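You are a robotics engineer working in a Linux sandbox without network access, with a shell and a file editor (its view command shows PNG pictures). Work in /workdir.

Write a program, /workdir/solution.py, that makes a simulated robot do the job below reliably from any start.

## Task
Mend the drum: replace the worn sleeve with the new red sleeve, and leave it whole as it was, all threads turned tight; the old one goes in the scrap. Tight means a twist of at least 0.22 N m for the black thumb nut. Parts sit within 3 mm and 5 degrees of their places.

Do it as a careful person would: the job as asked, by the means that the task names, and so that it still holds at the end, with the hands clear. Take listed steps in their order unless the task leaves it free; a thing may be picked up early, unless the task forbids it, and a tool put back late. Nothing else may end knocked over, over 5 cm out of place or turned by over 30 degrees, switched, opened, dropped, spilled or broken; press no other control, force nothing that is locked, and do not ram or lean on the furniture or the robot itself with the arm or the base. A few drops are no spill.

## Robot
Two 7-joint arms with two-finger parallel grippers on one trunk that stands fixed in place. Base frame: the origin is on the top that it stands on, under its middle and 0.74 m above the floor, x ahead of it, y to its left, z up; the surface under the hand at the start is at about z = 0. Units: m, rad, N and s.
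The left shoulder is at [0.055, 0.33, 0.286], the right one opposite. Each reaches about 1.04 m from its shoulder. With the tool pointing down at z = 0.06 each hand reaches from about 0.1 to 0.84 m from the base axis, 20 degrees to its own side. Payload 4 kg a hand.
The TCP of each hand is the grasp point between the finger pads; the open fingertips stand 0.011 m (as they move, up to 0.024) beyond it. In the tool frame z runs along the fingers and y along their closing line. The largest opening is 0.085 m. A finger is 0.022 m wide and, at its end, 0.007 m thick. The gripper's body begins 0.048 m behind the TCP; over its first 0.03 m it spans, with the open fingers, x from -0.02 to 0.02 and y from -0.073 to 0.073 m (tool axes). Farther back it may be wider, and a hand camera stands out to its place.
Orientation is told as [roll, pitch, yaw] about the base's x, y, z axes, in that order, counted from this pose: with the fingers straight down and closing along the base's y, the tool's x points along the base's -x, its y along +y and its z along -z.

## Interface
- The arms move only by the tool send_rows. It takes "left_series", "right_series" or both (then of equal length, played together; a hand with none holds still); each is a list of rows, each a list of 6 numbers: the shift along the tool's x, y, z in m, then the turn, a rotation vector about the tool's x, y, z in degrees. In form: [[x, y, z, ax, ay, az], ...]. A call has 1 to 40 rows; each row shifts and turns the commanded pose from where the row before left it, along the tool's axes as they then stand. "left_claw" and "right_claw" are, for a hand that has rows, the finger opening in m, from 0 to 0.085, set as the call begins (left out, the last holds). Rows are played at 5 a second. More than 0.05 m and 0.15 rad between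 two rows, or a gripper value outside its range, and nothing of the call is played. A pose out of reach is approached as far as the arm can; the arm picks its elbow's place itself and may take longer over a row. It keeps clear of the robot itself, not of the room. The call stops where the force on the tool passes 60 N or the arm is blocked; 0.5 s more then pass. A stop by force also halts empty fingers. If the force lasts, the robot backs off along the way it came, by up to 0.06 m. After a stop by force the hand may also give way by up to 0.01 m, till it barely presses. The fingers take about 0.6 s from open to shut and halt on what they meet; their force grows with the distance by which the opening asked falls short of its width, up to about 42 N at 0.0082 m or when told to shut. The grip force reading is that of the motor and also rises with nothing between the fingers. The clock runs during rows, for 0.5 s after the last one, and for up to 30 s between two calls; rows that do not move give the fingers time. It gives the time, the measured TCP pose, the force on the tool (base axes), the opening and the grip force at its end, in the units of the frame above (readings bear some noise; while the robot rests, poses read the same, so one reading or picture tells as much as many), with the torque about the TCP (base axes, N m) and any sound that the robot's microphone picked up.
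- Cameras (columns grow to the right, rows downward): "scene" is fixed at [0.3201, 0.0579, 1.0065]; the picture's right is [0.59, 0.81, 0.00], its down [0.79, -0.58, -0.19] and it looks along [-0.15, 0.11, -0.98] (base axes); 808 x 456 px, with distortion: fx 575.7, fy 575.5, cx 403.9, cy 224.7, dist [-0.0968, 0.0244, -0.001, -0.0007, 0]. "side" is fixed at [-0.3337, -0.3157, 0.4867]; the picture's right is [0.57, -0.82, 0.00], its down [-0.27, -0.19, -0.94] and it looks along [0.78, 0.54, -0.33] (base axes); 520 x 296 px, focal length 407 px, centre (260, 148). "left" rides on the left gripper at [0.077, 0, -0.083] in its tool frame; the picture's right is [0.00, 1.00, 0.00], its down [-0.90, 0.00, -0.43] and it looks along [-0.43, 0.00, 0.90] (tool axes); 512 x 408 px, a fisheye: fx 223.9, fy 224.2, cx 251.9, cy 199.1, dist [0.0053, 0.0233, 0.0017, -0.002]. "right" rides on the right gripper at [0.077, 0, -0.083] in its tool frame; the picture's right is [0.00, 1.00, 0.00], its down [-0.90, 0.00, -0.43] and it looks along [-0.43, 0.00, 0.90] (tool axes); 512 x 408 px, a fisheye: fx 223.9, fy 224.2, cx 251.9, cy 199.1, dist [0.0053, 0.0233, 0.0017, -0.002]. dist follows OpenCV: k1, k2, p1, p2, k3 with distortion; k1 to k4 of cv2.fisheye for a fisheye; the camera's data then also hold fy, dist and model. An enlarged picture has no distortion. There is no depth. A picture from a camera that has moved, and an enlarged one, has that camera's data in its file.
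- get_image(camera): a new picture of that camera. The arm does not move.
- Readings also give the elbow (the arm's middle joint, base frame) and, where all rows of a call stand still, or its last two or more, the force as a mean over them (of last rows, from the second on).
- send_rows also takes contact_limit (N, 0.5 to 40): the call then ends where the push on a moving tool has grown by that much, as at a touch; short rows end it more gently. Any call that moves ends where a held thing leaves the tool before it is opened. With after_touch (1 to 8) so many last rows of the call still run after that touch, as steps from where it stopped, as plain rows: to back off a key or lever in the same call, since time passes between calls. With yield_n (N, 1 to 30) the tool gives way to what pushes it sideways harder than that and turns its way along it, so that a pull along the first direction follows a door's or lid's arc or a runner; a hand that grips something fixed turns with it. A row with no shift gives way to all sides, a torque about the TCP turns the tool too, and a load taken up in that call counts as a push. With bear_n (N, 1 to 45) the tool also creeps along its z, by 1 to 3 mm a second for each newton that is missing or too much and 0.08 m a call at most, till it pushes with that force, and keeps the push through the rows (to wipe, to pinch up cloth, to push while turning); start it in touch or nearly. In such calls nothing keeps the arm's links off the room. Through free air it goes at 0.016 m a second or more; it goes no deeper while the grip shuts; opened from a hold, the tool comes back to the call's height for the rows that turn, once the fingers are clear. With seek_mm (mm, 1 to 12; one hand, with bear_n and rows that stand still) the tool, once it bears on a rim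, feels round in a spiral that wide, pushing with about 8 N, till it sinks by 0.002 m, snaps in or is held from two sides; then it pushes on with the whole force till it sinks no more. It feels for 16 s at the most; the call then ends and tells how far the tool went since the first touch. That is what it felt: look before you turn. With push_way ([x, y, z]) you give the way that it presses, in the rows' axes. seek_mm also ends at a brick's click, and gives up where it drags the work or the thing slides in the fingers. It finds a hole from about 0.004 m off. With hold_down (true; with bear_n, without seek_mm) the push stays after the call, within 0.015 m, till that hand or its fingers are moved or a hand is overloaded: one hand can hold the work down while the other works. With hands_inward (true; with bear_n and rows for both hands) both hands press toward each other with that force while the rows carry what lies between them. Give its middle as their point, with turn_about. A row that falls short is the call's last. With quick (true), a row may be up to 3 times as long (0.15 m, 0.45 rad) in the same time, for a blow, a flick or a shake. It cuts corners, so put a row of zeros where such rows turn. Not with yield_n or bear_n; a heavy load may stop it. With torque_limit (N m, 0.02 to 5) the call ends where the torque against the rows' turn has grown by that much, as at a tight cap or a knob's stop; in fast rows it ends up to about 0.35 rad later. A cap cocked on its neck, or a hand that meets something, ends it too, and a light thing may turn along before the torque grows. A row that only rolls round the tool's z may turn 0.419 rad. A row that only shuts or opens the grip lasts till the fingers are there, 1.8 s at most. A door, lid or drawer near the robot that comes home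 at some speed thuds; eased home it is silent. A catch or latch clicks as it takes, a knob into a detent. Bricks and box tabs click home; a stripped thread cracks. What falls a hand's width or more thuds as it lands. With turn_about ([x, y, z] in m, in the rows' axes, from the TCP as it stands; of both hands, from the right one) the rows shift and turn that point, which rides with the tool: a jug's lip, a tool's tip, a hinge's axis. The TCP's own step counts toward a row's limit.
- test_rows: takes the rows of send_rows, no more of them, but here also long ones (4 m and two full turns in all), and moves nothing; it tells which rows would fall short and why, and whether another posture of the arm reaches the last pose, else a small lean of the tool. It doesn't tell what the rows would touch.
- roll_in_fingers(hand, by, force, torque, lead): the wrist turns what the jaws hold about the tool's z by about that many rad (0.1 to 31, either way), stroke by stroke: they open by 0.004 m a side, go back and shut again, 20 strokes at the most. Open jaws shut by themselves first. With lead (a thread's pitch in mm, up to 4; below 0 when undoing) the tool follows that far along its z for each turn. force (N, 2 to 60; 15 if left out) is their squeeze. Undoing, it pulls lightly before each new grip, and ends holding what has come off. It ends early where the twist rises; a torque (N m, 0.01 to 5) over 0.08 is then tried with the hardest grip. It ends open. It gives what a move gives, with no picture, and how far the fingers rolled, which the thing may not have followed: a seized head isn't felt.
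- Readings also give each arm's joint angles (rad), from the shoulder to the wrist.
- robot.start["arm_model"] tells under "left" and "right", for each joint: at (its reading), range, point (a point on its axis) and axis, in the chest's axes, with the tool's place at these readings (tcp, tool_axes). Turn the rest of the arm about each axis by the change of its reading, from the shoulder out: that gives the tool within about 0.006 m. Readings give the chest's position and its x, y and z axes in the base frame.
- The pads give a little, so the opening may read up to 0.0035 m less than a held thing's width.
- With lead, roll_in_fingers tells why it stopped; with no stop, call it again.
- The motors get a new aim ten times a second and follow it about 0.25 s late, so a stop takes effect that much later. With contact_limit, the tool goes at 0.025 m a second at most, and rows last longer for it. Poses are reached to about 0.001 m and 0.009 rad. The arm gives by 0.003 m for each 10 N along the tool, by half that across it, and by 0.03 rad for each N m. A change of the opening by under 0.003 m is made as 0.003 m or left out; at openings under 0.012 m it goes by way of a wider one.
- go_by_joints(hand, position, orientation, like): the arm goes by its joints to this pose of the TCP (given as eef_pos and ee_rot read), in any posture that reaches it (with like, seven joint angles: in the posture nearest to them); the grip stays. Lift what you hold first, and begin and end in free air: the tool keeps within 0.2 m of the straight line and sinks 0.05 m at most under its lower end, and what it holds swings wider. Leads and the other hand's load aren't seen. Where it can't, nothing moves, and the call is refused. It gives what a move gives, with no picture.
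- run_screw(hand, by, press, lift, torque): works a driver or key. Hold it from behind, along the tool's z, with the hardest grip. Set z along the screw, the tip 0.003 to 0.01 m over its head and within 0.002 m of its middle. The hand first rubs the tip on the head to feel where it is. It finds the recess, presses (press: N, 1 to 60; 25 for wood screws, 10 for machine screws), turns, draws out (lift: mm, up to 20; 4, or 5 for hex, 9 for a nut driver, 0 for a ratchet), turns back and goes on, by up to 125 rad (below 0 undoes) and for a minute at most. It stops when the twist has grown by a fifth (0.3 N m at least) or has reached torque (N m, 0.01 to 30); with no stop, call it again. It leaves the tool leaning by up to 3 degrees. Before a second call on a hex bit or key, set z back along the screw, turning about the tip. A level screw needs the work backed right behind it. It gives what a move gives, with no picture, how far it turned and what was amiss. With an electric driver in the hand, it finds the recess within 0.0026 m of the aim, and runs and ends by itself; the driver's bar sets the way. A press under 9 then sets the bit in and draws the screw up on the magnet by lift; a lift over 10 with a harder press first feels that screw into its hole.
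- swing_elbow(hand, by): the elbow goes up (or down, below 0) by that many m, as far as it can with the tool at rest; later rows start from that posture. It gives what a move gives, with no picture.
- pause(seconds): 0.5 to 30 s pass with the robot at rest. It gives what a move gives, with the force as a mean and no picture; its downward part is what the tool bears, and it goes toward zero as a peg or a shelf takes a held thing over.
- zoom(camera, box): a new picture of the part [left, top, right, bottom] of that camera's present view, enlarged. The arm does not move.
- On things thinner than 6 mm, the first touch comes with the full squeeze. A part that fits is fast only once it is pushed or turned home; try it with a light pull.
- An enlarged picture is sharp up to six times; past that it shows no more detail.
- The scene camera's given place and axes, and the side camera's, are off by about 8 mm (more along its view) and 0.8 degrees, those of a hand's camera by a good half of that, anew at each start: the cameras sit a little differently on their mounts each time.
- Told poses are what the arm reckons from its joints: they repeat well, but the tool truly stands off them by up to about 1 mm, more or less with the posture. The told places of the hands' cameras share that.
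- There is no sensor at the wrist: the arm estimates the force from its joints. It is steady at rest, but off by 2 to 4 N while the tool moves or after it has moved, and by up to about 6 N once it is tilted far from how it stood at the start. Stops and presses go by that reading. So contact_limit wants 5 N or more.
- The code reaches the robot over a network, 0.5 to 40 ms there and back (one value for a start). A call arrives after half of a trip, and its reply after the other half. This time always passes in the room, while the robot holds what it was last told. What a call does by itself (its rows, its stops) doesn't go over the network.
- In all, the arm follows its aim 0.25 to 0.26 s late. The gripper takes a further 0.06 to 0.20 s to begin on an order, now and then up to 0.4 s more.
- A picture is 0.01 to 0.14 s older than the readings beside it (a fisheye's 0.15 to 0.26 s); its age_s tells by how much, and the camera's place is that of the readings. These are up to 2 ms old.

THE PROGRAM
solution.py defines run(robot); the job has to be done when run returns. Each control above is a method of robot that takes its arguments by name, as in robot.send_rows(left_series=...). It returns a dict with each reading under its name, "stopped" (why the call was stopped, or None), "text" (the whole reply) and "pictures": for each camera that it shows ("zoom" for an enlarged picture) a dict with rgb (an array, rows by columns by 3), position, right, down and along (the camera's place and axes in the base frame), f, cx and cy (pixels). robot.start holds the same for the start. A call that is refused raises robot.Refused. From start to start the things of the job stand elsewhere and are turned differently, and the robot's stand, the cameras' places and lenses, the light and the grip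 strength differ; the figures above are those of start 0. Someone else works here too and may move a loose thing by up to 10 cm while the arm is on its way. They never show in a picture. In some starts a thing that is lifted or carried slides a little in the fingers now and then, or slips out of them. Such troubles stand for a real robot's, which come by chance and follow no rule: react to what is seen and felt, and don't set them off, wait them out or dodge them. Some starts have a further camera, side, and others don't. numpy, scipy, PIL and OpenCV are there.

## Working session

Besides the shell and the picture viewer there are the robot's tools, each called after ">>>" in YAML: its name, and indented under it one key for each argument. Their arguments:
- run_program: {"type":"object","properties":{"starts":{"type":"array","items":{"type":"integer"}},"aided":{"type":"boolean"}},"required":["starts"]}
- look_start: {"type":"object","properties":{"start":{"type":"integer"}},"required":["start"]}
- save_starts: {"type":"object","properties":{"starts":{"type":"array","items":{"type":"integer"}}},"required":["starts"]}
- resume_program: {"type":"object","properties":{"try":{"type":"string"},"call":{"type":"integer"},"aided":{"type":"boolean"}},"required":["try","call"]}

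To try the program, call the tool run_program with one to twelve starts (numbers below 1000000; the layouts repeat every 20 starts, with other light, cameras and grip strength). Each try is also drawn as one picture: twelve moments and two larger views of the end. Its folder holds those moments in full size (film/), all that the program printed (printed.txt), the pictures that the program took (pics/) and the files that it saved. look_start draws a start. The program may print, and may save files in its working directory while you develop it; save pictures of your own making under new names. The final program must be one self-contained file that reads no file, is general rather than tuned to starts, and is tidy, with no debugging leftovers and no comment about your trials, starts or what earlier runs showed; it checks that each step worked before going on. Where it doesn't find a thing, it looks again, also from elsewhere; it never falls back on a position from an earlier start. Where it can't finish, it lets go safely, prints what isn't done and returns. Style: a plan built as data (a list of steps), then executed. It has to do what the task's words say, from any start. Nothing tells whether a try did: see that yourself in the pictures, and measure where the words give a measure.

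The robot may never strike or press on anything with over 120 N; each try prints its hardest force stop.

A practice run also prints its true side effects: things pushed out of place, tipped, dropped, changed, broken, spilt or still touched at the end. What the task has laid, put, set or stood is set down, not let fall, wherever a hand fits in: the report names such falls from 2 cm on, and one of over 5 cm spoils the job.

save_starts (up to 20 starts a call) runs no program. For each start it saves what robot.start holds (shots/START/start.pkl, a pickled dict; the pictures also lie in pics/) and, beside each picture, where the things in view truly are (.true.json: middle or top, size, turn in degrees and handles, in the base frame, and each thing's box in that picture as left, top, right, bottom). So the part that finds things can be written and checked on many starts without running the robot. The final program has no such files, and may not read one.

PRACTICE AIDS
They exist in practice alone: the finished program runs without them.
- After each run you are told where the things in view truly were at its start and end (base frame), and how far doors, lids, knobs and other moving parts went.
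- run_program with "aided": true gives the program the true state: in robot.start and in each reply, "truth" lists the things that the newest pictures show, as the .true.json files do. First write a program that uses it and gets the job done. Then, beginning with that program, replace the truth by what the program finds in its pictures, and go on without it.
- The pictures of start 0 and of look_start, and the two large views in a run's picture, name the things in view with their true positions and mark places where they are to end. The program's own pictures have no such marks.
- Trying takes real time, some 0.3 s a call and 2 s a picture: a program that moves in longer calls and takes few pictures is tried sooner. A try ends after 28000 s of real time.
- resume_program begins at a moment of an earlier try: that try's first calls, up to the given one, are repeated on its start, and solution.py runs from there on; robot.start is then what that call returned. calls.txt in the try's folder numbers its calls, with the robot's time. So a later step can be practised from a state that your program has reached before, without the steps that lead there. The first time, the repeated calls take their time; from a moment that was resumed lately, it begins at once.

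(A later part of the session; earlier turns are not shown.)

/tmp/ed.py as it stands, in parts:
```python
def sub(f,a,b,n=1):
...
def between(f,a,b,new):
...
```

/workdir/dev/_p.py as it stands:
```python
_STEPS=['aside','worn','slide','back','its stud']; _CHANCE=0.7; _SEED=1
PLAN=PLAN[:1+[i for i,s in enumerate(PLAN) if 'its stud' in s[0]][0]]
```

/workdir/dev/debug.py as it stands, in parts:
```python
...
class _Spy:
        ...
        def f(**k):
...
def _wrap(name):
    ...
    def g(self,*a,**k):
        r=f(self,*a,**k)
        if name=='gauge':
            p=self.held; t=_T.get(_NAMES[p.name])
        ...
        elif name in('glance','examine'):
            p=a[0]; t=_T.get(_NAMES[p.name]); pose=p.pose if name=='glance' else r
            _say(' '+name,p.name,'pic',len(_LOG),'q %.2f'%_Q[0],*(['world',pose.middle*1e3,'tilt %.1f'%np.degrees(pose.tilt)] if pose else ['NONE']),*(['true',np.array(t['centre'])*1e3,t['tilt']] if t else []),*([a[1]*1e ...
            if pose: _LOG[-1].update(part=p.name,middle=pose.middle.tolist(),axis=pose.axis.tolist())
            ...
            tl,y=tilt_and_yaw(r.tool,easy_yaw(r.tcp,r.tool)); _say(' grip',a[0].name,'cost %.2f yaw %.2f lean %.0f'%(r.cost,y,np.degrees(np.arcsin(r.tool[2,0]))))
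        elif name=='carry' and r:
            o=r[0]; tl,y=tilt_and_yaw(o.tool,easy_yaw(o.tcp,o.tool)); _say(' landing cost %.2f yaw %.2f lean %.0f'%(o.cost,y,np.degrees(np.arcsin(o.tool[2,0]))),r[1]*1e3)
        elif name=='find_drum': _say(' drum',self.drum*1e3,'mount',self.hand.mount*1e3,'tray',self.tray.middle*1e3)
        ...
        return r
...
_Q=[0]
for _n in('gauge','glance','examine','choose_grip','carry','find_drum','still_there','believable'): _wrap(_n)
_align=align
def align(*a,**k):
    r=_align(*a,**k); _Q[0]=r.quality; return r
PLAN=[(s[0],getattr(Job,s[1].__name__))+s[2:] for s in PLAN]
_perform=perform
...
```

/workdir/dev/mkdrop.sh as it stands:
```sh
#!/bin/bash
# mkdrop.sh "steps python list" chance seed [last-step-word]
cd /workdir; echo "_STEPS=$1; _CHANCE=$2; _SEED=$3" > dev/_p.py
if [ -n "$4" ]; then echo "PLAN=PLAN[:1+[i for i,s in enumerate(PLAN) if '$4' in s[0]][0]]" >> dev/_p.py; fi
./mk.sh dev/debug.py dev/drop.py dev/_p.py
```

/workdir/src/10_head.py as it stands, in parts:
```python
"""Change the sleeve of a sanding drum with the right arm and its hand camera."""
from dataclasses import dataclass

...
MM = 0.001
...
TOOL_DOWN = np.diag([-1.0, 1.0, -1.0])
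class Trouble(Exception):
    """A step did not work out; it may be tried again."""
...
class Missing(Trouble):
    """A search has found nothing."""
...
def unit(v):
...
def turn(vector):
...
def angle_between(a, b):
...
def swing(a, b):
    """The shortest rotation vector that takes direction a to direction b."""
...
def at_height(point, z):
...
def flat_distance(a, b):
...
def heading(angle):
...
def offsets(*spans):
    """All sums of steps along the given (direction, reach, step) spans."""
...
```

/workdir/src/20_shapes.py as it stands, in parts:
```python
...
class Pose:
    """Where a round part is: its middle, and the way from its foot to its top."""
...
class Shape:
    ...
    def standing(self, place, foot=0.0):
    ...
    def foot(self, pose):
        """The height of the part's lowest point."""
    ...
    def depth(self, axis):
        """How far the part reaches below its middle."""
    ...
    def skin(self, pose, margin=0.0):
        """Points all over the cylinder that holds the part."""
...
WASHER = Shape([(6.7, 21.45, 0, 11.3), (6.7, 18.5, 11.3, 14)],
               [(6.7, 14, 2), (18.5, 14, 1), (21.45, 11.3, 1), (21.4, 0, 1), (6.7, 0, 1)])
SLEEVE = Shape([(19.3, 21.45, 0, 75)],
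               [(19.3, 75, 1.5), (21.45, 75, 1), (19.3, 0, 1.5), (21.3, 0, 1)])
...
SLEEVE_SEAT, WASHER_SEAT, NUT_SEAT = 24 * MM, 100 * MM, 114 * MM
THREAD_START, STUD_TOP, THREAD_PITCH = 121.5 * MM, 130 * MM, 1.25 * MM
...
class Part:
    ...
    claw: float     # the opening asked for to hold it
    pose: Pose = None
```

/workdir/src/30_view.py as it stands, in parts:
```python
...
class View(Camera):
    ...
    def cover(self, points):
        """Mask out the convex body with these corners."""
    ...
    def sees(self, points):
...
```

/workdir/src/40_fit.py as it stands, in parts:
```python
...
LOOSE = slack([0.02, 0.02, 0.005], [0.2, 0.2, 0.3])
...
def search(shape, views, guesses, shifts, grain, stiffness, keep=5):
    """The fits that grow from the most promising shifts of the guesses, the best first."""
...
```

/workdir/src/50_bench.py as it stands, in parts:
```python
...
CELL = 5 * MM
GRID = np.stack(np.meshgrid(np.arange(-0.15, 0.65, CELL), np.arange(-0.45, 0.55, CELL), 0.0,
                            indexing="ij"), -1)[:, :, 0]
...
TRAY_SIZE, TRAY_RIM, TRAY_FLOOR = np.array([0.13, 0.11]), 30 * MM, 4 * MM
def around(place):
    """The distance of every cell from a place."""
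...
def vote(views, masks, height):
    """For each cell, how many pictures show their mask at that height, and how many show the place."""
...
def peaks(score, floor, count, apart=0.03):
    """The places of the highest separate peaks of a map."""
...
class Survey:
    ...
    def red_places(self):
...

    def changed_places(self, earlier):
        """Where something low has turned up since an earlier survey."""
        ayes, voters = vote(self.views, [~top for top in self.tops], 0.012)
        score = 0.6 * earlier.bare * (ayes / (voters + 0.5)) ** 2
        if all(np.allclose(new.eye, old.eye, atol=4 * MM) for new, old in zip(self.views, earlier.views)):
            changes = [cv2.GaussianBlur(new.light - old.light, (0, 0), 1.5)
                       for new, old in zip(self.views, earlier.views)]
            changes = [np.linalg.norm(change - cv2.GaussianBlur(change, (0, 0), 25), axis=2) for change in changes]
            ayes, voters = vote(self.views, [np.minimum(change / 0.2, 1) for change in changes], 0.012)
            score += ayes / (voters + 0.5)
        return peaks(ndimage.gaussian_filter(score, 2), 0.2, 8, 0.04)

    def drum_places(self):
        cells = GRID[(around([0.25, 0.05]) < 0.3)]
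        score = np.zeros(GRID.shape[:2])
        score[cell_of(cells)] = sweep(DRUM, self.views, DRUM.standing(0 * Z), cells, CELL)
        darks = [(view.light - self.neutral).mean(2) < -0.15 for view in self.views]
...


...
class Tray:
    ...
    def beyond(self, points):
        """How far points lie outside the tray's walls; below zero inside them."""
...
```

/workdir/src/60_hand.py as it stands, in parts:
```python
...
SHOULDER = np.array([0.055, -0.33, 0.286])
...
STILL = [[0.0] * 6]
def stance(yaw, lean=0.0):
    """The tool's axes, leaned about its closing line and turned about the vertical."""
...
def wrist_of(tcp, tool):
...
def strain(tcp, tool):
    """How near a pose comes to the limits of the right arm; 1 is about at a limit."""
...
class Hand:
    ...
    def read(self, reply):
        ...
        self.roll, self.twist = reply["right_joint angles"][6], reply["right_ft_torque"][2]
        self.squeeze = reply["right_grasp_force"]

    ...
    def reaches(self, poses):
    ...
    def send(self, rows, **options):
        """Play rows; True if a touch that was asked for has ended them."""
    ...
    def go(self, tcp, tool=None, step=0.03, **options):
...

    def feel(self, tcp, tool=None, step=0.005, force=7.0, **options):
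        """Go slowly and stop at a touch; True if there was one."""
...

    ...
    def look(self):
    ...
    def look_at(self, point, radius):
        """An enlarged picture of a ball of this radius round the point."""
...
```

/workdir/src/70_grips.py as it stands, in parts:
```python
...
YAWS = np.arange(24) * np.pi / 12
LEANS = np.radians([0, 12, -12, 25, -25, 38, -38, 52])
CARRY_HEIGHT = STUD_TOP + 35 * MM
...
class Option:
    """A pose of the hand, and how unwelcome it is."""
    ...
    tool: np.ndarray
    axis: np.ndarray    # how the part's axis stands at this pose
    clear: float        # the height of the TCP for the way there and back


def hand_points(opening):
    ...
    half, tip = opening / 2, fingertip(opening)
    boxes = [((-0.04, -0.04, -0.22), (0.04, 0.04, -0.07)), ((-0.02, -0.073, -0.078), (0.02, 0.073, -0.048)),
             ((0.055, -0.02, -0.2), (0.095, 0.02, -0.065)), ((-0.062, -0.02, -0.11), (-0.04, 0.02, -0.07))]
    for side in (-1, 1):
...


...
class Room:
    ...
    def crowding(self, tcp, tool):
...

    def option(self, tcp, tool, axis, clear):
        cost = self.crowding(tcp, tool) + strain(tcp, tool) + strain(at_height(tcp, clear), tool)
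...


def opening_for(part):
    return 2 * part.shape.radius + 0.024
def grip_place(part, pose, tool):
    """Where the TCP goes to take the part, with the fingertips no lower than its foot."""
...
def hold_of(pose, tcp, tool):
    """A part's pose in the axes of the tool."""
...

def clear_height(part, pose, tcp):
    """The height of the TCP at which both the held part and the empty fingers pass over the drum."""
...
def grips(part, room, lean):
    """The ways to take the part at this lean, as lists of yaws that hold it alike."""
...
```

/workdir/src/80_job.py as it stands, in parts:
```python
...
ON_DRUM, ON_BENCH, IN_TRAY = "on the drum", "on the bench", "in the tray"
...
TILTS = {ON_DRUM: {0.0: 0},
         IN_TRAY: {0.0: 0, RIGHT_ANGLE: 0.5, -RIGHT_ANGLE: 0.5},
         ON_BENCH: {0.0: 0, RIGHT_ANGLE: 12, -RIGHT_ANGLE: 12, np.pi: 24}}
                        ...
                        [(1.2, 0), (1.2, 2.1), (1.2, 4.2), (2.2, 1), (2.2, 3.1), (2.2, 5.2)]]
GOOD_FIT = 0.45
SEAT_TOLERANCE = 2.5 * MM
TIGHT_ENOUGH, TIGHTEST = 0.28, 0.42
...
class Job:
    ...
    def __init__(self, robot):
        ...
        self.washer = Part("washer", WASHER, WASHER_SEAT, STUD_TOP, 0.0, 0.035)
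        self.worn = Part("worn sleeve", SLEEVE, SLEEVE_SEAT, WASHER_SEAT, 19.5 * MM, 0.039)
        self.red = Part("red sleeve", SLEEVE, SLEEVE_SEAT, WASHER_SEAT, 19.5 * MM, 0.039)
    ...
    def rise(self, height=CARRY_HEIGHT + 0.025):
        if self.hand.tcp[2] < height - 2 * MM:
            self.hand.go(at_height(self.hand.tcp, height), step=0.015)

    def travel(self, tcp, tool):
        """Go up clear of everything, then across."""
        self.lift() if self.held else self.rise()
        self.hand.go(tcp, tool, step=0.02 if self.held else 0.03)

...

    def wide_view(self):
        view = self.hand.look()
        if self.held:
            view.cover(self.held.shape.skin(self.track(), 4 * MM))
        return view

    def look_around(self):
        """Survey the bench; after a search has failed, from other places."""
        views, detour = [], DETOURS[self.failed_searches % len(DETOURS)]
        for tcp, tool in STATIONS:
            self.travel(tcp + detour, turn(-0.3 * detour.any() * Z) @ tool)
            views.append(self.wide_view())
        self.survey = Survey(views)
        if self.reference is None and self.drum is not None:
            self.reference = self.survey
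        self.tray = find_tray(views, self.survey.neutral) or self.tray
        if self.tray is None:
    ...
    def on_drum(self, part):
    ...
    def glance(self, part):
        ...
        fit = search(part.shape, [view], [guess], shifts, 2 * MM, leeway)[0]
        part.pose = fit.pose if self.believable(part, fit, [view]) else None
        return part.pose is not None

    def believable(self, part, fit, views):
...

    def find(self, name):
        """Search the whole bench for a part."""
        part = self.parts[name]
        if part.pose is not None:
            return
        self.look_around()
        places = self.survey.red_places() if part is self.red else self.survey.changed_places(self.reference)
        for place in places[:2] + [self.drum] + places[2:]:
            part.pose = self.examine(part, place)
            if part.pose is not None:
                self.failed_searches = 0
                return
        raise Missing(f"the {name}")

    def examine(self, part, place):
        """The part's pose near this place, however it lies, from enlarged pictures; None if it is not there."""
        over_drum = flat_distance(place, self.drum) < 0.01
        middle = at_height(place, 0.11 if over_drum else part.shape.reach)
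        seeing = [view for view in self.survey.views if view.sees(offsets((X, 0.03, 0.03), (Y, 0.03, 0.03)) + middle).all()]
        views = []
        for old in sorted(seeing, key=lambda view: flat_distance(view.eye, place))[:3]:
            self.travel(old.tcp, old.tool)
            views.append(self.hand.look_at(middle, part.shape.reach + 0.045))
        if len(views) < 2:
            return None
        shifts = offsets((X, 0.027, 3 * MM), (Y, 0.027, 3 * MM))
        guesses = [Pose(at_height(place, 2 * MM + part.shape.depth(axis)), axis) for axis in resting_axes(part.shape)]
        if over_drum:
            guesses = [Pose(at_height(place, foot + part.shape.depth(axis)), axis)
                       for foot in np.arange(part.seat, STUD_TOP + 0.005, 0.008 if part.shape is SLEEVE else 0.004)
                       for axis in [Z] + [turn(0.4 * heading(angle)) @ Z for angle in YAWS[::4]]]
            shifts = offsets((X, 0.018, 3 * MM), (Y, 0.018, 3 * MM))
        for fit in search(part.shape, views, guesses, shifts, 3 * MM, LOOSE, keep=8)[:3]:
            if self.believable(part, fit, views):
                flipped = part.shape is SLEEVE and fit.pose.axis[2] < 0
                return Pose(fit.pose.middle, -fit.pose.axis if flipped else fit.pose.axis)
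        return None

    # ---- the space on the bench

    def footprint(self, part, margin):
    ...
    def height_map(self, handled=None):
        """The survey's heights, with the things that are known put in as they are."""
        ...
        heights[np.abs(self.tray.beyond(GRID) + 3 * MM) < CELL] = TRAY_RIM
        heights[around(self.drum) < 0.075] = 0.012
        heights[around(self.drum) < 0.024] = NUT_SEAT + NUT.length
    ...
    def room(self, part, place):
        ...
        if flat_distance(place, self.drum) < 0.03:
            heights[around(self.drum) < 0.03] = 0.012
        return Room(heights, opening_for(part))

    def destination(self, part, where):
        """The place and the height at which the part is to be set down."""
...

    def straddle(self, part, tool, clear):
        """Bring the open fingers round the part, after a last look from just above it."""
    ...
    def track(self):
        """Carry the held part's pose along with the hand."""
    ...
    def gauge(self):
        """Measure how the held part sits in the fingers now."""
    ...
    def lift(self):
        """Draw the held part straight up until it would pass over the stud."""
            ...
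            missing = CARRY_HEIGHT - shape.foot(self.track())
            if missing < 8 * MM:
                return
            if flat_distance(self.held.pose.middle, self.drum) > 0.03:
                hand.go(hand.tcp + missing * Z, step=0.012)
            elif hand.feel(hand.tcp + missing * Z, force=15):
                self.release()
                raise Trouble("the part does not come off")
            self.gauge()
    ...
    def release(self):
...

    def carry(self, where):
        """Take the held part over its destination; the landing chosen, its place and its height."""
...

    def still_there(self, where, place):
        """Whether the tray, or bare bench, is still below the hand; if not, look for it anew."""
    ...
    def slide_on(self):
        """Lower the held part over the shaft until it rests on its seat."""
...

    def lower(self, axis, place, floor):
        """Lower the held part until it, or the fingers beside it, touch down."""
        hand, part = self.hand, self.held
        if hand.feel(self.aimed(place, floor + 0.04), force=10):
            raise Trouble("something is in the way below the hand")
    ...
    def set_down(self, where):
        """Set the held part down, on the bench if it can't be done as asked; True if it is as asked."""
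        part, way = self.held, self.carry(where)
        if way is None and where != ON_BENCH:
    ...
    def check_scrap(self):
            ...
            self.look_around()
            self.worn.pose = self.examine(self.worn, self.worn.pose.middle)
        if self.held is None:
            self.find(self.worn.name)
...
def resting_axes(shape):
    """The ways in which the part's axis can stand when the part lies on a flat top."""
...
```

```bash
cd /workdir; python - <<'E'
exec(open('/workdir/dev/ed.py').read())
# elbow
sub('60_hand.py','''        self.squeeze = reply["right_grasp_force"]''','''        self.squeeze, self.elbow = reply["right_grasp_force"], np.array(reply["right_elbow"])''')
sub('60_hand.py','''    def feel(self''','''    def raise_elbow(self):
        """Swing the elbow back up if it has strayed to a side, where walls may be."""
        sideways = unit(np.cross(wrist_of(self.tcp, self.tool), Z))
        for _ in range(2):
            if abs(sideways @ (self.elbow - SHOULDER)) > 0.08:
                self.read(self.robot.swing_elbow(hand="right", by=0.1))

    def glide(self, tcp, tool, step):
        """Go through free air, and keep the elbow up on the way."""
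        rows = self.rows([(tcp, tool)], step, 0.13) + 2 * STILL
        self.aim = tool
        for piece in np.array_split(rows, len(rows) // 16 + 1):
            self.send(piece.tolist())
            self.raise_elbow()

    def feel(self''')
sub('80_job.py','''            self.hand.go(at_height(self.hand.tcp, height), step=0.015)
''','''            self.hand.go(at_height(self.hand.tcp, height), step=0.015)
        self.hand.raise_elbow()
''')
sub('80_job.py','self.hand.go(tcp, tool, step=0.02 if self.held else 0.03)','self.hand.glide(tcp, tool, 0.02 if self.held else 0.03)')
sub('80_job.py','''            if missing < 8 * MM:
                return
''','''            if missing < 8 * MM:
                hand.raise_elbow()
                return
''')
sub('70_grips.py','''    boxes = [((-0.04, -0.04, -0.22), (0.04, 0.04, -0.07)), ((-0.02, -0.073, -0.078), (0.02, 0.073, -0.048)),
''','''    boxes = [((-0.04, -0.04, -0.22), (0.04, 0.04, -0.07)), ((-0.045, -0.045, -0.36), (0.045, 0.045, -0.25)),
             ((-0.02, -0.073, -0.078), (0.02, 0.073, -0.048)),
''')
# search
between('50_bench.py','    def changed_places(','    def drum_places(','''    def changed_places(self, earlier):
        """Where something low has turned up since an earlier survey."""
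        things = [~top for top in self.tops]
        ayes, voters = vote(self.views, things, 0.012)
        score = 0.6 * earlier.bare * (ayes / (voters + 0.5)) ** 2
        if all(np.allclose(new.eye, old.eye, atol=4 * MM) for new, old in zip(self.views, earlier.views)):
            changes = []
            for new, old, thing in zip(self.views, earlier.views, things):
                change = cv2.GaussianBlur(new.light - old.light, (0, 0), 1.5)
                change = np.linalg.norm(change - cv2.GaussianBlur(change, (0, 0), 25), axis=2)
                changes.append(thing * np.minimum(change / 0.2, 1))
            ayes, voters = vote(self.views, changes, 0.012)
            score += ayes / (voters + 0.5)
        return peaks(ndimage.gaussian_filter(score, 2), 0.15, 7, 0.04)

''')
sub('80_job.py','''    def wide_view(self):
        view = self.hand.look()
        if self.held:
            view.cover(self.held.shape.skin(self.track(), 4 * MM))
        return view
''','''    def wide_view(self):
        view = self.hand.look()
        if self.held:
            view.cover(self.held.shape.skin(self.track(), 4 * MM))
        return view

    def cover_known(self, view, drum=True):
        """Mask out the parts whose places are known, so that they are not taken for the one sought."""
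        for part in self.parts.values():
            if part.pose is not None and not self.on_drum(part):
                view.cover(part.shape.skin(part.pose, 2 * MM))
        if drum:
            view.cover(SLEEVE.skin(SLEEVE.standing(self.drum, SLEEVE_SEAT), 2 * MM))
            view.cover(WASHER.skin(WASHER.standing(self.drum, WASHER_SEAT), 2 * MM))
        return view
''')
between('80_job.py','    def find(self','    # ---- the space','''    def find(self, name):
        """Search the whole bench for a part; a place where it has been missed before counts for less."""
        part, fits = self.parts[name], []
        if part.pose is not None:
            return
        self.look_around()
        for view in self.survey.views:
            self.cover_known(view)
        places = self.survey.red_places() if part is self.red else self.survey.changed_places(self.reference)
        for place in places[:2] + [self.drum] + places[2:]:
            fit = self.examine(part, place)
            if fit is not None:
                fit.quality -= 0.15 * sum(np.linalg.norm(fit.pose.middle - miss) < 0.01 for miss in part.misses)
                fits.append(fit)
                if fit.quality > SURE_FIT:
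                    break
        best = max(fits, key=lambda fit: fit.quality, default=None)
        if best is None or best.quality < GOOD_FIT:
            raise Missing(f"the {name}")
        part.pose, self.failed_searches = best.pose, 0

    def examine(self, part, place):
        """A fit of the part near this place, however it lies, to enlarged pictures; None if it is not there."""
        shape, off_drum = part.shape, flat_distance(place, self.drum)
        middle = at_height(place, 0.11 if off_drum < 0.01 else shape.reach)
        patch = offsets((X, 0.03, 0.01), (Y, 0.03, 0.01)) + middle
        views = []
        for old in sorted(self.survey.views, key=lambda view: flat_distance(view.eye, place)):
            if len(views) < 3 and (off_drum < 0.01 or old.sees(patch).mean() > 0.7):
                self.travel(old.tcp, old.tool)
                views.append(self.cover_known(self.hand.look_at(middle, shape.reach + 0.045), off_drum > 0.01))
        if len(views) < 2:
            return None
        if off_drum < 0.01:
            reach, axes = 0.018, [Z, -Z] + [turn(0.4 * heading(angle)) @ Z for angle in YAWS[::4]]
            feet = np.arange(part.seat, STUD_TOP + 0.005, 0.008 if shape is SLEEVE else 0.004)
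        else:
            reach, axes = 0.027, resting_axes(shape)
            feet = [2 * MM, PLATE_TOP] if off_drum < PLATE_REACH + 0.02 else [2 * MM]
        guesses = [Pose(at_height(place, foot + shape.depth(axis)), axis) for foot in feet for axis in axes]
        shifts = offsets((X, reach, 3 * MM), (Y, reach, 3 * MM))
        for fit in search(shape, views, guesses, shifts, 3 * MM, LOOSE, keep=8)[:3]:
            if self.believable(part, fit, views):
                fit.pose = self.settled(shape, fit.pose)
                return fit
        return None

    def settled(self, shape, pose):
        """The pose with the part's foot on the bench or on the tray's floor, if it is about there."""
        floor = TRAY_FLOOR if self.tray.beyond(pose.middle) < 0 else 0.0
        gap = shape.foot(pose) - floor
        flipped = shape is SLEEVE and pose.axis[2] < 0
        return Pose(pose.middle - gap * (gap < 3 * MM) * Z, -pose.axis if flipped else pose.axis)

''')
sub('80_job.py','''        part.pose = fit.pose if self.believable(part, fit, [view]) else None
        return part.pose is not None
''','''        if self.believable(part, fit, [view]):
            part.pose = fit.pose
            return True
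        part.misses.append(part.pose.middle)
        part.pose = None
        return False
''')
sub('80_job.py','''            self.worn.pose = self.examine(self.worn, self.worn.pose.middle)
''','''            place, self.worn.pose = self.worn.pose.middle, None
            fit = self.examine(self.worn, place)
            self.worn.pose = fit and fit.pose
''')
sub('80_job.py','GOOD_FIT = 0.45\n','GOOD_FIT, SURE_FIT = 0.45, 0.65\n')
sub('80_job.py','heights[around(self.drum) < 0.075] = 0.012','heights[around(self.drum) < PLATE_REACH] = PLATE_TOP')
sub('80_job.py','heights[around(self.drum) < 0.03] = 0.012','heights[around(self.drum) < 0.03] = PLATE_TOP')
sub('20_shapes.py','SLEEVE_SEAT, WASHER_SEAT','PLATE_TOP, PLATE_REACH = 12 * MM, 75 * MM\nSLEEVE_SEAT, WASHER_SEAT')
sub('20_shapes.py','    pose: Pose = None\n','    pose: Pose = None\n    misses: list = field(default_factory=list)    # where it was thought to be but was not\n')
sub('10_head.py','import dataclass','import dataclass, field')
# several places
between('80_job.py','    def destination(','    def straddle(','''    def destinations(self, part, where):
        """The places at which the part may be set down, the best first, at the height of what is to bear it."""
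        if where == ON_DRUM:
            return [at_height(self.drum, part.seat)]
        if where == IN_TRAY:
            return [at_height(self.tray.middle, TRAY_FLOOR)]
        free = self.survey.bare & (self.height_map(part) == 0) & (self.tray.beyond(GRID) > 0)
        space = ndimage.distance_transform_edt(free) * CELL
        awkward = np.maximum(np.abs(around(SHOULDER) - 0.47) - 0.12, 0) + np.maximum(0.12 - GRID[..., 0], 0) / 4
        merit = np.minimum(space, 0.06) - 0.15 * around(self.drum) - awkward
        places = peaks(np.where(space > part.shape.radius + 0.01, merit, -np.inf), -np.inf, 3, 0.08)
        if not places:
            raise Trouble("there is no free place on the bench")
        return places

    # ---- taking hold

    def choose_grip(self, part, where):
        """The best grip from which the arm also reaches a landing."""
        places = self.destinations(part, where)
        here, there, pairs = self.room(part, part.pose.middle), self.room(part, places[0]), []
        poses = [part.pose]
        if part.shape is SLEEVE and part.pose.tilt > 1.2:
            poses.append(Pose(part.pose.middle, -part.pose.axis))
        for pose in poses:
            for lean in LEANS:
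                for options in grips(part, pose, here, lean):
                    hold = hold_of(pose, options[0].tcp, options[0].tool)
                    for landing in landings(part, hold, there, places, TILTS[where])[:9:4]:
                        pairs += [(grip, landing) for grip in options[:6:2]]
        for grip, landing in thinned(sorted(pairs, key=lambda pair: pair[0].cost + pair[1].cost)):
            way = [(at_height(option.tcp, height), option.tool) for option in (grip, landing)
                   for height in (option.clear, option.tcp[2], option.clear)]
            if self.hand.reaches(way[:-1]):
                part.pose = grip.pose
                return grip
        raise Trouble(f"there is no way to take the {part.name}")

''')
between('80_job.py','    def carry(','    def still_there','''    def choose_landing(self, where):
        hand, part = self.hand, self.held
        places = self.destinations(part, where)
        options = landings(part, self.hold, self.room(part, places[0]), places, TILTS[where])
        options.sort(key=lambda option: option.cost + 0.02 * np.linalg.norm(option.tool - hand.tool))
        for option in thinned(options):
            if hand.reaches([(at_height(option.tcp, height), option.tool) for height in (option.clear, option.tcp[2])]):
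                return option
        return None

    def carry(self, where):
        """Take the held part over its destination; the pose it is to have there, or None if out of reach."""
        self.lift()
        for _ in range(3):
            landing = self.choose_landing(where)
            if landing is None:
                return None
            self.travel(at_height(landing.tcp, landing.clear), landing.tool)
            self.gauge()
            if where == ON_DRUM or self.still_there(where, at_height(landing.pose.middle, 0)):
                return landing.pose
        raise Trouble(f"the place {where} keeps changing")

''')
sub('80_job.py','''    def lower(self, axis, place, floor):
        """Lower the held part until it, or the fingers beside it, touch down."""
        hand, part = self.hand, self.held
''','''    def lower(self, goal):
        """Lower the held part to its goal pose until it, or the fingers beside it, touch down."""
        hand, part = self.hand, self.held
        axis, place, floor = goal.axis, goal.middle, part.shape.foot(goal)
''')
between('80_job.py','        part, way = self.held, self.carry(where)','        self.release()\n        self.hand.go(self.hand.tcp + 0.045','''        part, goal = self.held, self.carry(where)
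        if goal is None and where != ON_BENCH:
            self.set_down(ON_BENCH)
            return False
        if goal is None:
            raise Trouble(f"there is no way to set the {part.name} down")
        self.slide_on() if where == ON_DRUM else self.lower(goal)
''')
sub('70_grips.py','''    axis: np.ndarray    # how the part's axis stands at this pose
''','''    pose: Pose          # the part's pose that goes with it
''')
between('70_grips.py','    def option(','def opening_for','''    def option(self, shape, pose, tcp, tool):
        clear = CARRY_HEIGHT + max(tcp[2] - shape.foot(pose), 0.025)
        cost = self.crowding(tcp, tool) + strain(tcp, tool) + strain(at_height(tcp, clear), tool)
        return Option(cost + 2 * angle_between(tool[:, 2], -Z) ** 2, tcp, tool, pose, clear)


''')
sub('70_grips.py',"# the height of the TCP for the way there and back","# the height of the TCP at which part and fingers pass over the drum")
between('70_grips.py','def clear_height(',None,'''def grips(part, pose, room, lean):
    """The ways to take the part at this lean, as lists of yaws that hold it alike."""
    if np.sin(pose.tilt) < 0.15:
        families = [YAWS]
    else:
        yaw = np.arctan2(pose.axis[1], pose.axis[0])
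        families = [[yaw], [yaw + np.pi]]
    for yaws in families:
        tools = [stance(yaw, lean) for yaw in yaws]
        options = [room.option(part.shape, pose, grip_place(part, pose, tool), tool) for tool in tools]
        yield sorted(options, key=lambda option: option.cost)


def landings(part, hold, room, places, tilts):
    """The ways to set a held part down on one of the places, at one of the tilts, each with its own cost."""
    options = []
    for tilt, penalty in tilts.items():
        axis = turn(tilt * Y) @ Z
        level = turn(swing(TOOL_DOWN @ hold.axis, axis)) @ TOOL_DOWN
        if not -0.75 < np.arctan2(-level[0, 2], -level[2, 2]) < 1.0:
            continue
        for (rank, place), yaw in product(enumerate(places), YAWS):
            pose = Pose(place + part.shape.depth(axis) * Z, turn(yaw * Z) @ axis)
            tool = turn(yaw * Z) @ level
            options.append(room.option(part.shape, pose, pose.middle - tool @ hold.middle, tool))
            options[-1].cost += penalty + 0.3 * rank
    return sorted(options, key=lambda option: option.cost)


def thinned(ranking):
    """The first entries of a ranking, and a thin selection of the rest."""
    return ranking[:12] + ranking[12::len(ranking) // 20 + 1]
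''')
sub('10_head.py','from dataclasses import dataclass, field\n','from dataclasses import dataclass, field\nfrom itertools import product\n')
s=open('dev/debug.py').read()
s=s.replace("pose=p.pose if name=='glance' else r\n","pose=p.pose if name=='glance' else r and r.pose\n")
s=s.replace("elif name=='carry' and r:\n            o=r[0];","elif name=='choose_landing' and r:\n            o=r;").replace("r[1]*1e3)","r.pose.middle*1e3,'tilt %.0f'%np.degrees(r.pose.tilt))").replace("'carry',","'choose_landing',")
s=s.replace("_align=align\ndef align(*a,**k):\n    r=_align(*a,**k); _Q[0]=r.quality; return r\n","_hold_of=hold_of; _FITS=[]\n_align=align\ndef align(*a,**k):\n    r=_align(*a,**k); _FITS.append(r); del _FITS[:-30]; return r\ndef hold_of(pose,*a):\n    for f in _FITS:\n        if f.pose is pose: _Q[0]=f.quality\n    return _hold_of(pose,*a)\n")
open('dev/debug.py','w').write(s)
E
dev/lg.sh 020_start31 "DROP red" 400 150 | grep -E -m1 -B12 "in the way" | cut -c1-150; dev/mkdrop.sh "['aside','worn','slide','back','its stud']" 0.7 1 "its stud"
```

```text
 583.4 examine red sleeve pic 91 q 0.82 world [120.1 -206.8 21.7] tilt 89.5 true [119. -207. 21.] 90 [120. -190. 0.]
 583.4 grip red sleeve cost 26.99 yaw -1.36 lean -38
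 586.8 #305 send 9 pos [115. -180.7 195.6] F [-0.3 -1.3 0.9] Tz 0.07 w 67.7 g 0 el 0.09 -0.19 0.68 
 592.5 #306 send 27 pos [114.7 -179.6 81.8] F [1.2 -1.5 -0.4] Tz 0.03 w 67.7 g 0 el 0.11 -0.09 0.63 limit=10 _claw=0.0669 TOUCH
 592.5 glance red sleeve pic 92 q 0.83 world [119.6 -206.3 22.1] tilt 89.9 true [119. -207. 21.] 90
 595.2 #308 send 10 pos [114.8 -178.8 190. ] F [-0.2 -0.7 -1.4] Tz -0.05 w 67.7 g 0 el 0.10 -0.19 0.68 
 599.3 #309 send 18 pos [281.1 -170.9 339.4] F [-0.7 -0.1 0.1] Tz -0.11 w 67.7 g 0 el 0.04 -0.36 0.70 
 601.7 #311 send 9 pos [209.8 21.2 340.4] F [-1.5 -0.5 1.4] Tz -0.05 w 67.7 g 0 el 0.10 -0.27 0.70 
 603.9 #313 send 8 pos [210.6 189.1 338.7] F [0.3 -0.2 0.5] Tz 0.05 w 67.7 g 0 el 0.14 -0.12 0.64 
 607.3 #315 send 14 pos [249.9 189.8 340.2] F [0.2 -0.5 0.2] Tz -0.01 w 67.7 g 0 el 0.12 -0.10 0.63 
 609.5 #317 send 8 pos [349.4 49.9 340.1] F [-1.3 -1.1 1.3] Tz -0.11 w 67.7 g 0 el 0.14 -0.18 0.67 
 611.8 #319 send 9 pos [219.7 -79.5 340.7] F [-0.2 -1.5 -0.7] Tz 0.02 w 67.7 g 0 el 0.06 -0.34 0.71 
 611.8 !! TROUBLE Trouble something is in the way of the fingers at the red sleeve
1567 solution.py
```

>>> run_program:
  starts: [15,18,31,33,34,37]
  aided: true

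```text
start 15: the program ran to its end; ended at 1411 s after 823 calls; force stops 0; side effects: tap barrel tipped; tap barrel was pushed out of place; picture: runs/022_start15/film.png
truly, at the start (base frame, m): red sleeve middle [0.092, -0.077, 0.038], turned 151.0 degrees; clamp washer middle [0.275, 0.11, 0.107], turned -90.0 degrees; black thumb nut middle [0.275, 0.11, 0.125], turned -90.0 degrees; worn sleeve middle [0.275, 0.11, 0.062], turned -90.0 degrees; scrap top [0.232, 0.307, 0.004], turned -107.0 degrees; leaflet middle [0.455, 0.178, 0.133], turned -88.0 degrees; wide green sleeve middle [0.315, -0.11, 0.038], turned 90.0 degrees; red cone ring middle [0.315, -0.27, 0.012], turned -90.0 degrees; domed knob middle [0.245, -0.27, 0.016], turned 90.0 degrees; scrap tray middle [0.232, 0.307, 0.015], turned -107.0 degrees; label barrel middle [0.315, -0.34, 0.015], turned -90.0 degrees
truly, at the end (base frame, m): red sleeve middle [0.275, 0.111, 0.062], turned -3.0 degrees; clamp washer middle [0.274, 0.11, 0.107], turned -90.0 degrees; black thumb nut middle [0.475, -0.042, 0.012], turned 76.0 degrees; worn sleeve middle [0.23, 0.305, 0.042], turned 79.0 degrees; scrap top [0.232, 0.307, 0.004], turned -107.0 degrees; label barrel middle [0.172, -0.015, 0.015], turned -26.0 degrees; wide green sleeve middle [0.32, -0.114, 0.038], turned 79.0 degrees; leaflet middle [0.455, 0.178, 0.133], turned -88.0 degrees; domed knob middle [0.245, -0.27, 0.016], turned 90.0 degrees; scrap tray middle [0.232, 0.307, 0.015], turned -107.0 degrees; red cone ring middle [0.315, -0.27, 0.012], turned -90.0 degrees
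set the nut aside: dropped for practice
slide the red sleeve on: stopped in row 10 (right hand): the held thing left the tool; the commanded pose is now the measured one
slide the red sleeve on: dropped for practice
put the washer back: dropped for practice
put the nut on its stud: dropped for practice
put the nut on its stud: the nut is no longer where it was
put the nut on its stud: the nut is no longer where it was
put the nut on its stud: the nut is no longer where it was
put the nut on its stud: the nut has not stayed where it was put
put the nut on its stud: there is no way to take the nut
Not done: put the nut on its stud
t 1410.8 pics 279

start 18: the program ran to its end; ended at 914 s after 502 calls; force stops 0; side effects: drum washer on the floor; picture: runs/022_start18/film.png
truly, at the start (base frame, m): red sleeve middle [0.232, 0.014, 0.038], turned 40.0 degrees; clamp washer middle [0.275, 0.11, 0.107], turned -90.0 degrees; black thumb nut middle [0.275, 0.11, 0.125], turned -90.0 degrees; worn sleeve middle [0.275, 0.11, 0.062], turned -90.0 degrees; scrap top [0.21, 0.259, 0.004], turned -94.0 degrees; leaflet middle [0.5, 0.032, 0.133], turned -89.0 degrees; wide green sleeve middle [0.315, -0.11, 0.038], turned 90.0 degrees; scrap tray middle [0.21, 0.259, 0.015], turned -94.0 degrees
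truly, at the end (base frame, m): rubber core middle [0.276, 0.11, 0.062], turned -91.0 degrees; red sleeve middle [0.232, 0.014, 0.038], turned 40.0 degrees; clamp washer middle [-0.159, 0.406, -0.733], turned 104.0 degrees; black thumb nut middle [0.143, 0.109, 0.017], turned -120.0 degrees; worn sleeve middle [0.269, 0.127, 0.128], turned -96.0 degrees; scrap top [0.044, 0.206, 0.004], turned 152.0 degrees; wide green sleeve middle [0.315, -0.11, 0.038], turned 90.0 degrees; leaflet middle [0.5, 0.032, 0.133], turned -89.0 degrees; scrap tray middle [0.044, 0.206, 0.015], turned 152.0 degrees; domed knob middle [0.245, -0.27, 0.016], turned 90.0 degrees
set the nut aside: dropped for practice
set the washer aside: dropped for practice
set the washer aside: the washer is not in the fingers
set the washer aside: stopped in row 4 (right hand): the held thing left the tool; the commanded pose is now the measured one
set the washer aside: the washer is no longer where it was
set the washer aside: something is in the way of the fingers at the washer
set the washer aside: something is in the way of the fingers at the washer
Not done: set the washer aside; put the worn sleeve in the scrap; slide the red sleeve on; put the washer back; put the nut on its stud
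t 913.7 pics 175

start 31: the program ran to its end; ended at 723 s after 418 calls; force stops 0; side effects: none; picture: runs/022_start31/film.png
truly, at the start (base frame, m): red sleeve middle [0.222, -0.141, 0.038], turned 99.0 degrees; clamp washer middle [0.202, -0.046, 0.107], turned -135.0 degrees; black thumb nut middle [0.202, -0.046, 0.125], turned -135.0 degrees; worn sleeve middle [0.202, -0.046, 0.062], turned -135.0 degrees; scrap top [0.257, 0.12, 0.004], turned -103.0 degrees; leaflet middle [0.362, -0.216, 0.133], turned -134.0 degrees; scrap tray middle [0.257, 0.12, 0.015], turned -103.0 degrees
truly, at the end (base frame, m): rubber core middle [0.202, -0.046, 0.062], turned -135.0 degrees; red sleeve middle [0.11, -0.178, 0.021], turned 73.0 degrees; clamp washer middle [0.323, -0.015, 0.007], turned -30.0 degrees; black thumb nut middle [0.119, 0.069, 0.012], turned -147.0 degrees; worn sleeve middle [0.26, 0.12, 0.025], turned -105.0 degrees; scrap top [0.257, 0.12, 0.004], turned -103.0 degrees; scrap tray middle [0.257, 0.12, 0.015], turned -103.0 degrees; leaflet middle [0.362, -0.216, 0.133], turned -134.0 degrees; wide green sleeve middle [0.085, -0.222, 0.038], turned 50.0 degrees
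put the worn sleeve in the scrap: dropped for practice
slide the red sleeve on: the red sleeve is no longer where it was
slide the red sleeve on: dropped for practice
slide the red sleeve on: something is in the way of the fingers at the red sleeve
slide the red sleeve on: something is in the way of the fingers at the red sleeve
slide the red sleeve on: something is in the way of the fingers at the red sleeve
slide the red sleeve on: something is in the way of the fingers at the red sleeve
Not done: slide the red sleeve on; put the washer back; put the nut on its stud
t 723.4 pics 107

start 33: the program ran to its end; ended at 643 s after 327 calls; force stops 0; side effects: none; picture: runs/022_start33/film.png
truly, at the start (base frame, m): red sleeve middle [0.054, -0.112, 0.038], turned -42.0 degrees; clamp washer middle [0.202, -0.046, 0.107], turned -135.0 degrees; black thumb nut middle [0.202, -0.046, 0.125], turned -135.0 degrees; worn sleeve middle [0.202, -0.046, 0.062], turned -135.0 degrees; scrap top [0.251, 0.153, 0.004], turned -160.0 degrees; leaflet middle [0.36, -0.134, 0.133], turned -143.0 degrees; scrap tray middle [0.251, 0.153, 0.015], turned -160.0 degrees; wide green sleeve middle [0.074, -0.23, 0.038], turned 45.0 degrees
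truly, at the end (base frame, m): rubber core middle [0.202, -0.046, 0.062], turned -135.0 degrees; red sleeve middle [0.054, -0.112, 0.038], turned -42.0 degrees; clamp washer middle [0.171, 0.011, 0.007], turned -134.0 degrees; black thumb nut middle [0.295, 0.033, 0.017], turned 15.0 degrees; worn sleeve middle [0.202, -0.046, 0.062], turned -135.0 degrees; scrap top [0.252, 0.153, 0.004], turned -160.0 degrees; leaflet middle [0.36, -0.134, 0.133], turned -143.0 degrees; scrap tray middle [0.252, 0.153, 0.015], turned -160.0 degrees; wide green sleeve middle [0.074, -0.23, 0.038], turned 45.0 degrees
set the nut aside: dropped for practice
set the washer aside: dropped for practice
set the washer aside: something is in the way of the fingers at the washer
set the washer aside: something is in the way of the fingers at the washer
set the washer aside: something is in the way of the fingers at the washer
set the washer aside: something is in the way of the fingers at the washer
set the washer aside: stopped in row 3 (right hand): the held thing left the tool; the commanded pose is now the measured one
Not done: set the washer aside; put the worn sleeve in the scrap; slide the red sleeve on; put the washer back; put the nut on its stud
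t 643.0 pics 86

start 34: the program ran to its end; ended at 973 s after 545 calls; force stops 0; side effects: none; picture: runs/022_start34/film.png
truly, at the start (base frame, m): red sleeve middle [0.174, -0.159, 0.038], turned -133.0 degrees; clamp washer middle [0.202, -0.046, 0.107], turned -135.0 degrees; black thumb nut middle [0.202, -0.046, 0.125], turned -135.0 degrees; worn sleeve middle [0.202, -0.046, 0.062], turned -135.0 degrees; scrap top [0.232, 0.12, 0.004], turned -119.0 degrees; leaflet middle [0.42, -0.14, 0.133], turned -132.0 degrees; wide green sleeve middle [0.074, -0.23, 0.038], turned 45.0 degrees; scrap tray middle [0.232, 0.12, 0.015], turned -119.0 degrees
truly, at the end (base frame, m): red sleeve middle [0.201, -0.046, 0.062], turned -134.0 degrees; clamp washer middle [0.202, -0.047, 0.107], turned -15.0 degrees; black thumb nut middle [0.202, -0.046, 0.133], turned 16.0 degrees; worn sleeve middle [0.235, 0.12, 0.042], turned -128.0 degrees; scrap top [0.232, 0.12, 0.004], turned -119.0 degrees; scrap tray middle [0.232, 0.12, 0.015], turned -119.0 degrees; leaflet middle [0.42, -0.14, 0.133], turned -132.0 degrees; wide green sleeve middle [0.074, -0.23, 0.038], turned 45.0 degrees; domed knob middle [-0.088, -0.293, 0.016], turned 45.0 degrees; red cone ring middle [-0.039, -0.343, 0.012], turned -135.0 degrees
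set the nut aside: dropped for practice
put the worn sleeve in the scrap: dropped for practice
put the nut on its stud: dropped for practice
put the nut on its stud: the nut has not come to rest on the drum
put the nut on its stud: the nut is no longer where it was
The drum has its new sleeve, and the worn one is in the scrap.
t 973.4 pics 158

start 37: the program ran to its end; ended at 441 s after 321 calls; force stops 0; side effects: none; picture: runs/022_start37/film.png
truly, at the start (base frame, m): red sleeve middle [0.09, -0.064, 0.038], turned -152.0 degrees; clamp washer middle [0.202, -0.046, 0.107], turned -135.0 degrees; black thumb nut middle [0.202, -0.046, 0.125], turned -135.0 degrees; worn sleeve middle [0.202, -0.046, 0.062], turned -135.0 degrees; scrap top [0.332, 0.115, 0.004], turned -126.0 degrees; leaflet middle [0.351, -0.199, 0.133], turned -132.0 degrees; scrap tray middle [0.332, 0.115, 0.015], turned -126.0 degrees; wide green sleeve middle [0.074, -0.23, 0.038], turned 45.0 degrees
truly, at the end (base frame, m): red sleeve middle [0.09, -0.064, 0.038], turned -152.0 degrees; clamp washer middle [0.202, -0.046, 0.107], turned -135.0 degrees; black thumb nut middle [0.207, 0.024, 0.018], turned 30.0 degrees; worn sleeve middle [0.202, -0.046, 0.062], turned -135.0 degrees; scrap top [0.332, 0.115, 0.004], turned -126.0 degrees; leaflet middle [0.351, -0.199, 0.133], turned -132.0 degrees; scrap tray middle [0.332, 0.115, 0.015], turned -126.0 degrees; wide green sleeve middle [0.074, -0.23, 0.038], turned 45.0 degrees
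set the nut aside: dropped for practice
set the nut aside: there is no way to take the nut
set the nut aside: there is no way to take the nut
set the nut aside: there is no way to take the nut
set the nut aside: there is no way to take the nut
set the nut aside: there is no way to take the nut
Not done: set the nut aside; set the washer aside; put the worn sleeve in the scrap; slide the red sleeve on; put the washer back; put the nut on its stud
t 441.1 pics 54
```

```bash
cd /workdir && ls && ls src dev runs && wc -l src/*.py && cat mk.sh && cat dev/mkdrop.sh && cat dev/lg.sh
```

```text
dev
mk.sh
pics
runs
shots
solution.py
src
start0
dev:
_p.py
base.py
c1.py
debug.py
drop.py
e1.py
e2.py
e3.py
e4.py
e5.py
e6.py
e7.py
e8.py
e9.py
ed.py
fk.py
lg.sh
lib.py
mkdrop.sh
mont.py
mounts.pkl
ortho.py
plot_ramp.py
stat_ex.py
t_cal.py
t_change.py
t_survey.py

runs:
002_start1
003_start1
004_start1
005_start1
006_start1
007_start0
007_start13
008_start11
008_start13
008_start15
008_start17
008_start19
008_start2
008_start5
008_start8
009_start17
009_start5
010_start22
010_start23
010_start25
010_start28
010_start31
010_start33
010_start35
010_start37
010_start39
010_start40
010_start47
010_start54
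011_start2
012_start2
013_start2
014_start2
015_start1
015_start11
015_start13
015_start5
016_start5
017_start1
017_start11
017_start13
017_start17
018_start1
018_start11
018_start13
018_start14
018_start3
018_start4
019_start0
019_start10
019_start12
019_start17
019_start2
019_start5
019_start6
019_start7
019_start8
019_start9
020_start15
020_start16
020_start18
020_start19
020_start31
020_start33
021_start33
022_start15
022_start18
022_start31
022_start33
022_start34
022_start37

src:
10_head.py
20_shapes.py
30_view.py
40_fit.py
50_bench.py
60_hand.py
70_grips.py
80_job.py
90_plan.py
   67 src/10_head.py
  107 src/20_shapes.py
  107 src/30_view.py
  112 src/40_fit.py
  163 src/50_bench.py
  152 src/60_hand.py
  107 src/70_grips.py
  604 src/80_job.py
   43 src/90_plan.py
 1462 total
#!/bin/bash
cd /workdir; cat src/*.py "$@" > solution.py; python -c "import ast;ast.parse(open('solution.py').read())"; wc -l solution.py
#!/bin/bash
# mkdrop.sh "steps python list" chance seed [last-step-word]
cd /workdir; echo "_STEPS=$1; _CHANCE=$2; _SEED=$3" > dev/_p.py
if [ -n "$4" ]; then echo "PLAN=PLAN[:1+[i for i,s in enumerate(PLAN) if '$4' in s[0]][0]]" >> dev/_p.py; fi
./mk.sh dev/debug.py dev/drop.py dev/_p.py
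#!/bin/bash
# lg.sh run [grep-pattern-start] [lines]
awk -v p="$2" 'f||$0~p{f=1;print}' /workdir/runs/$1/log.txt | head -${3:-40} | sed 's/   */ /g; s/\[ /[/g' | cut -c1-${4:-200}
```

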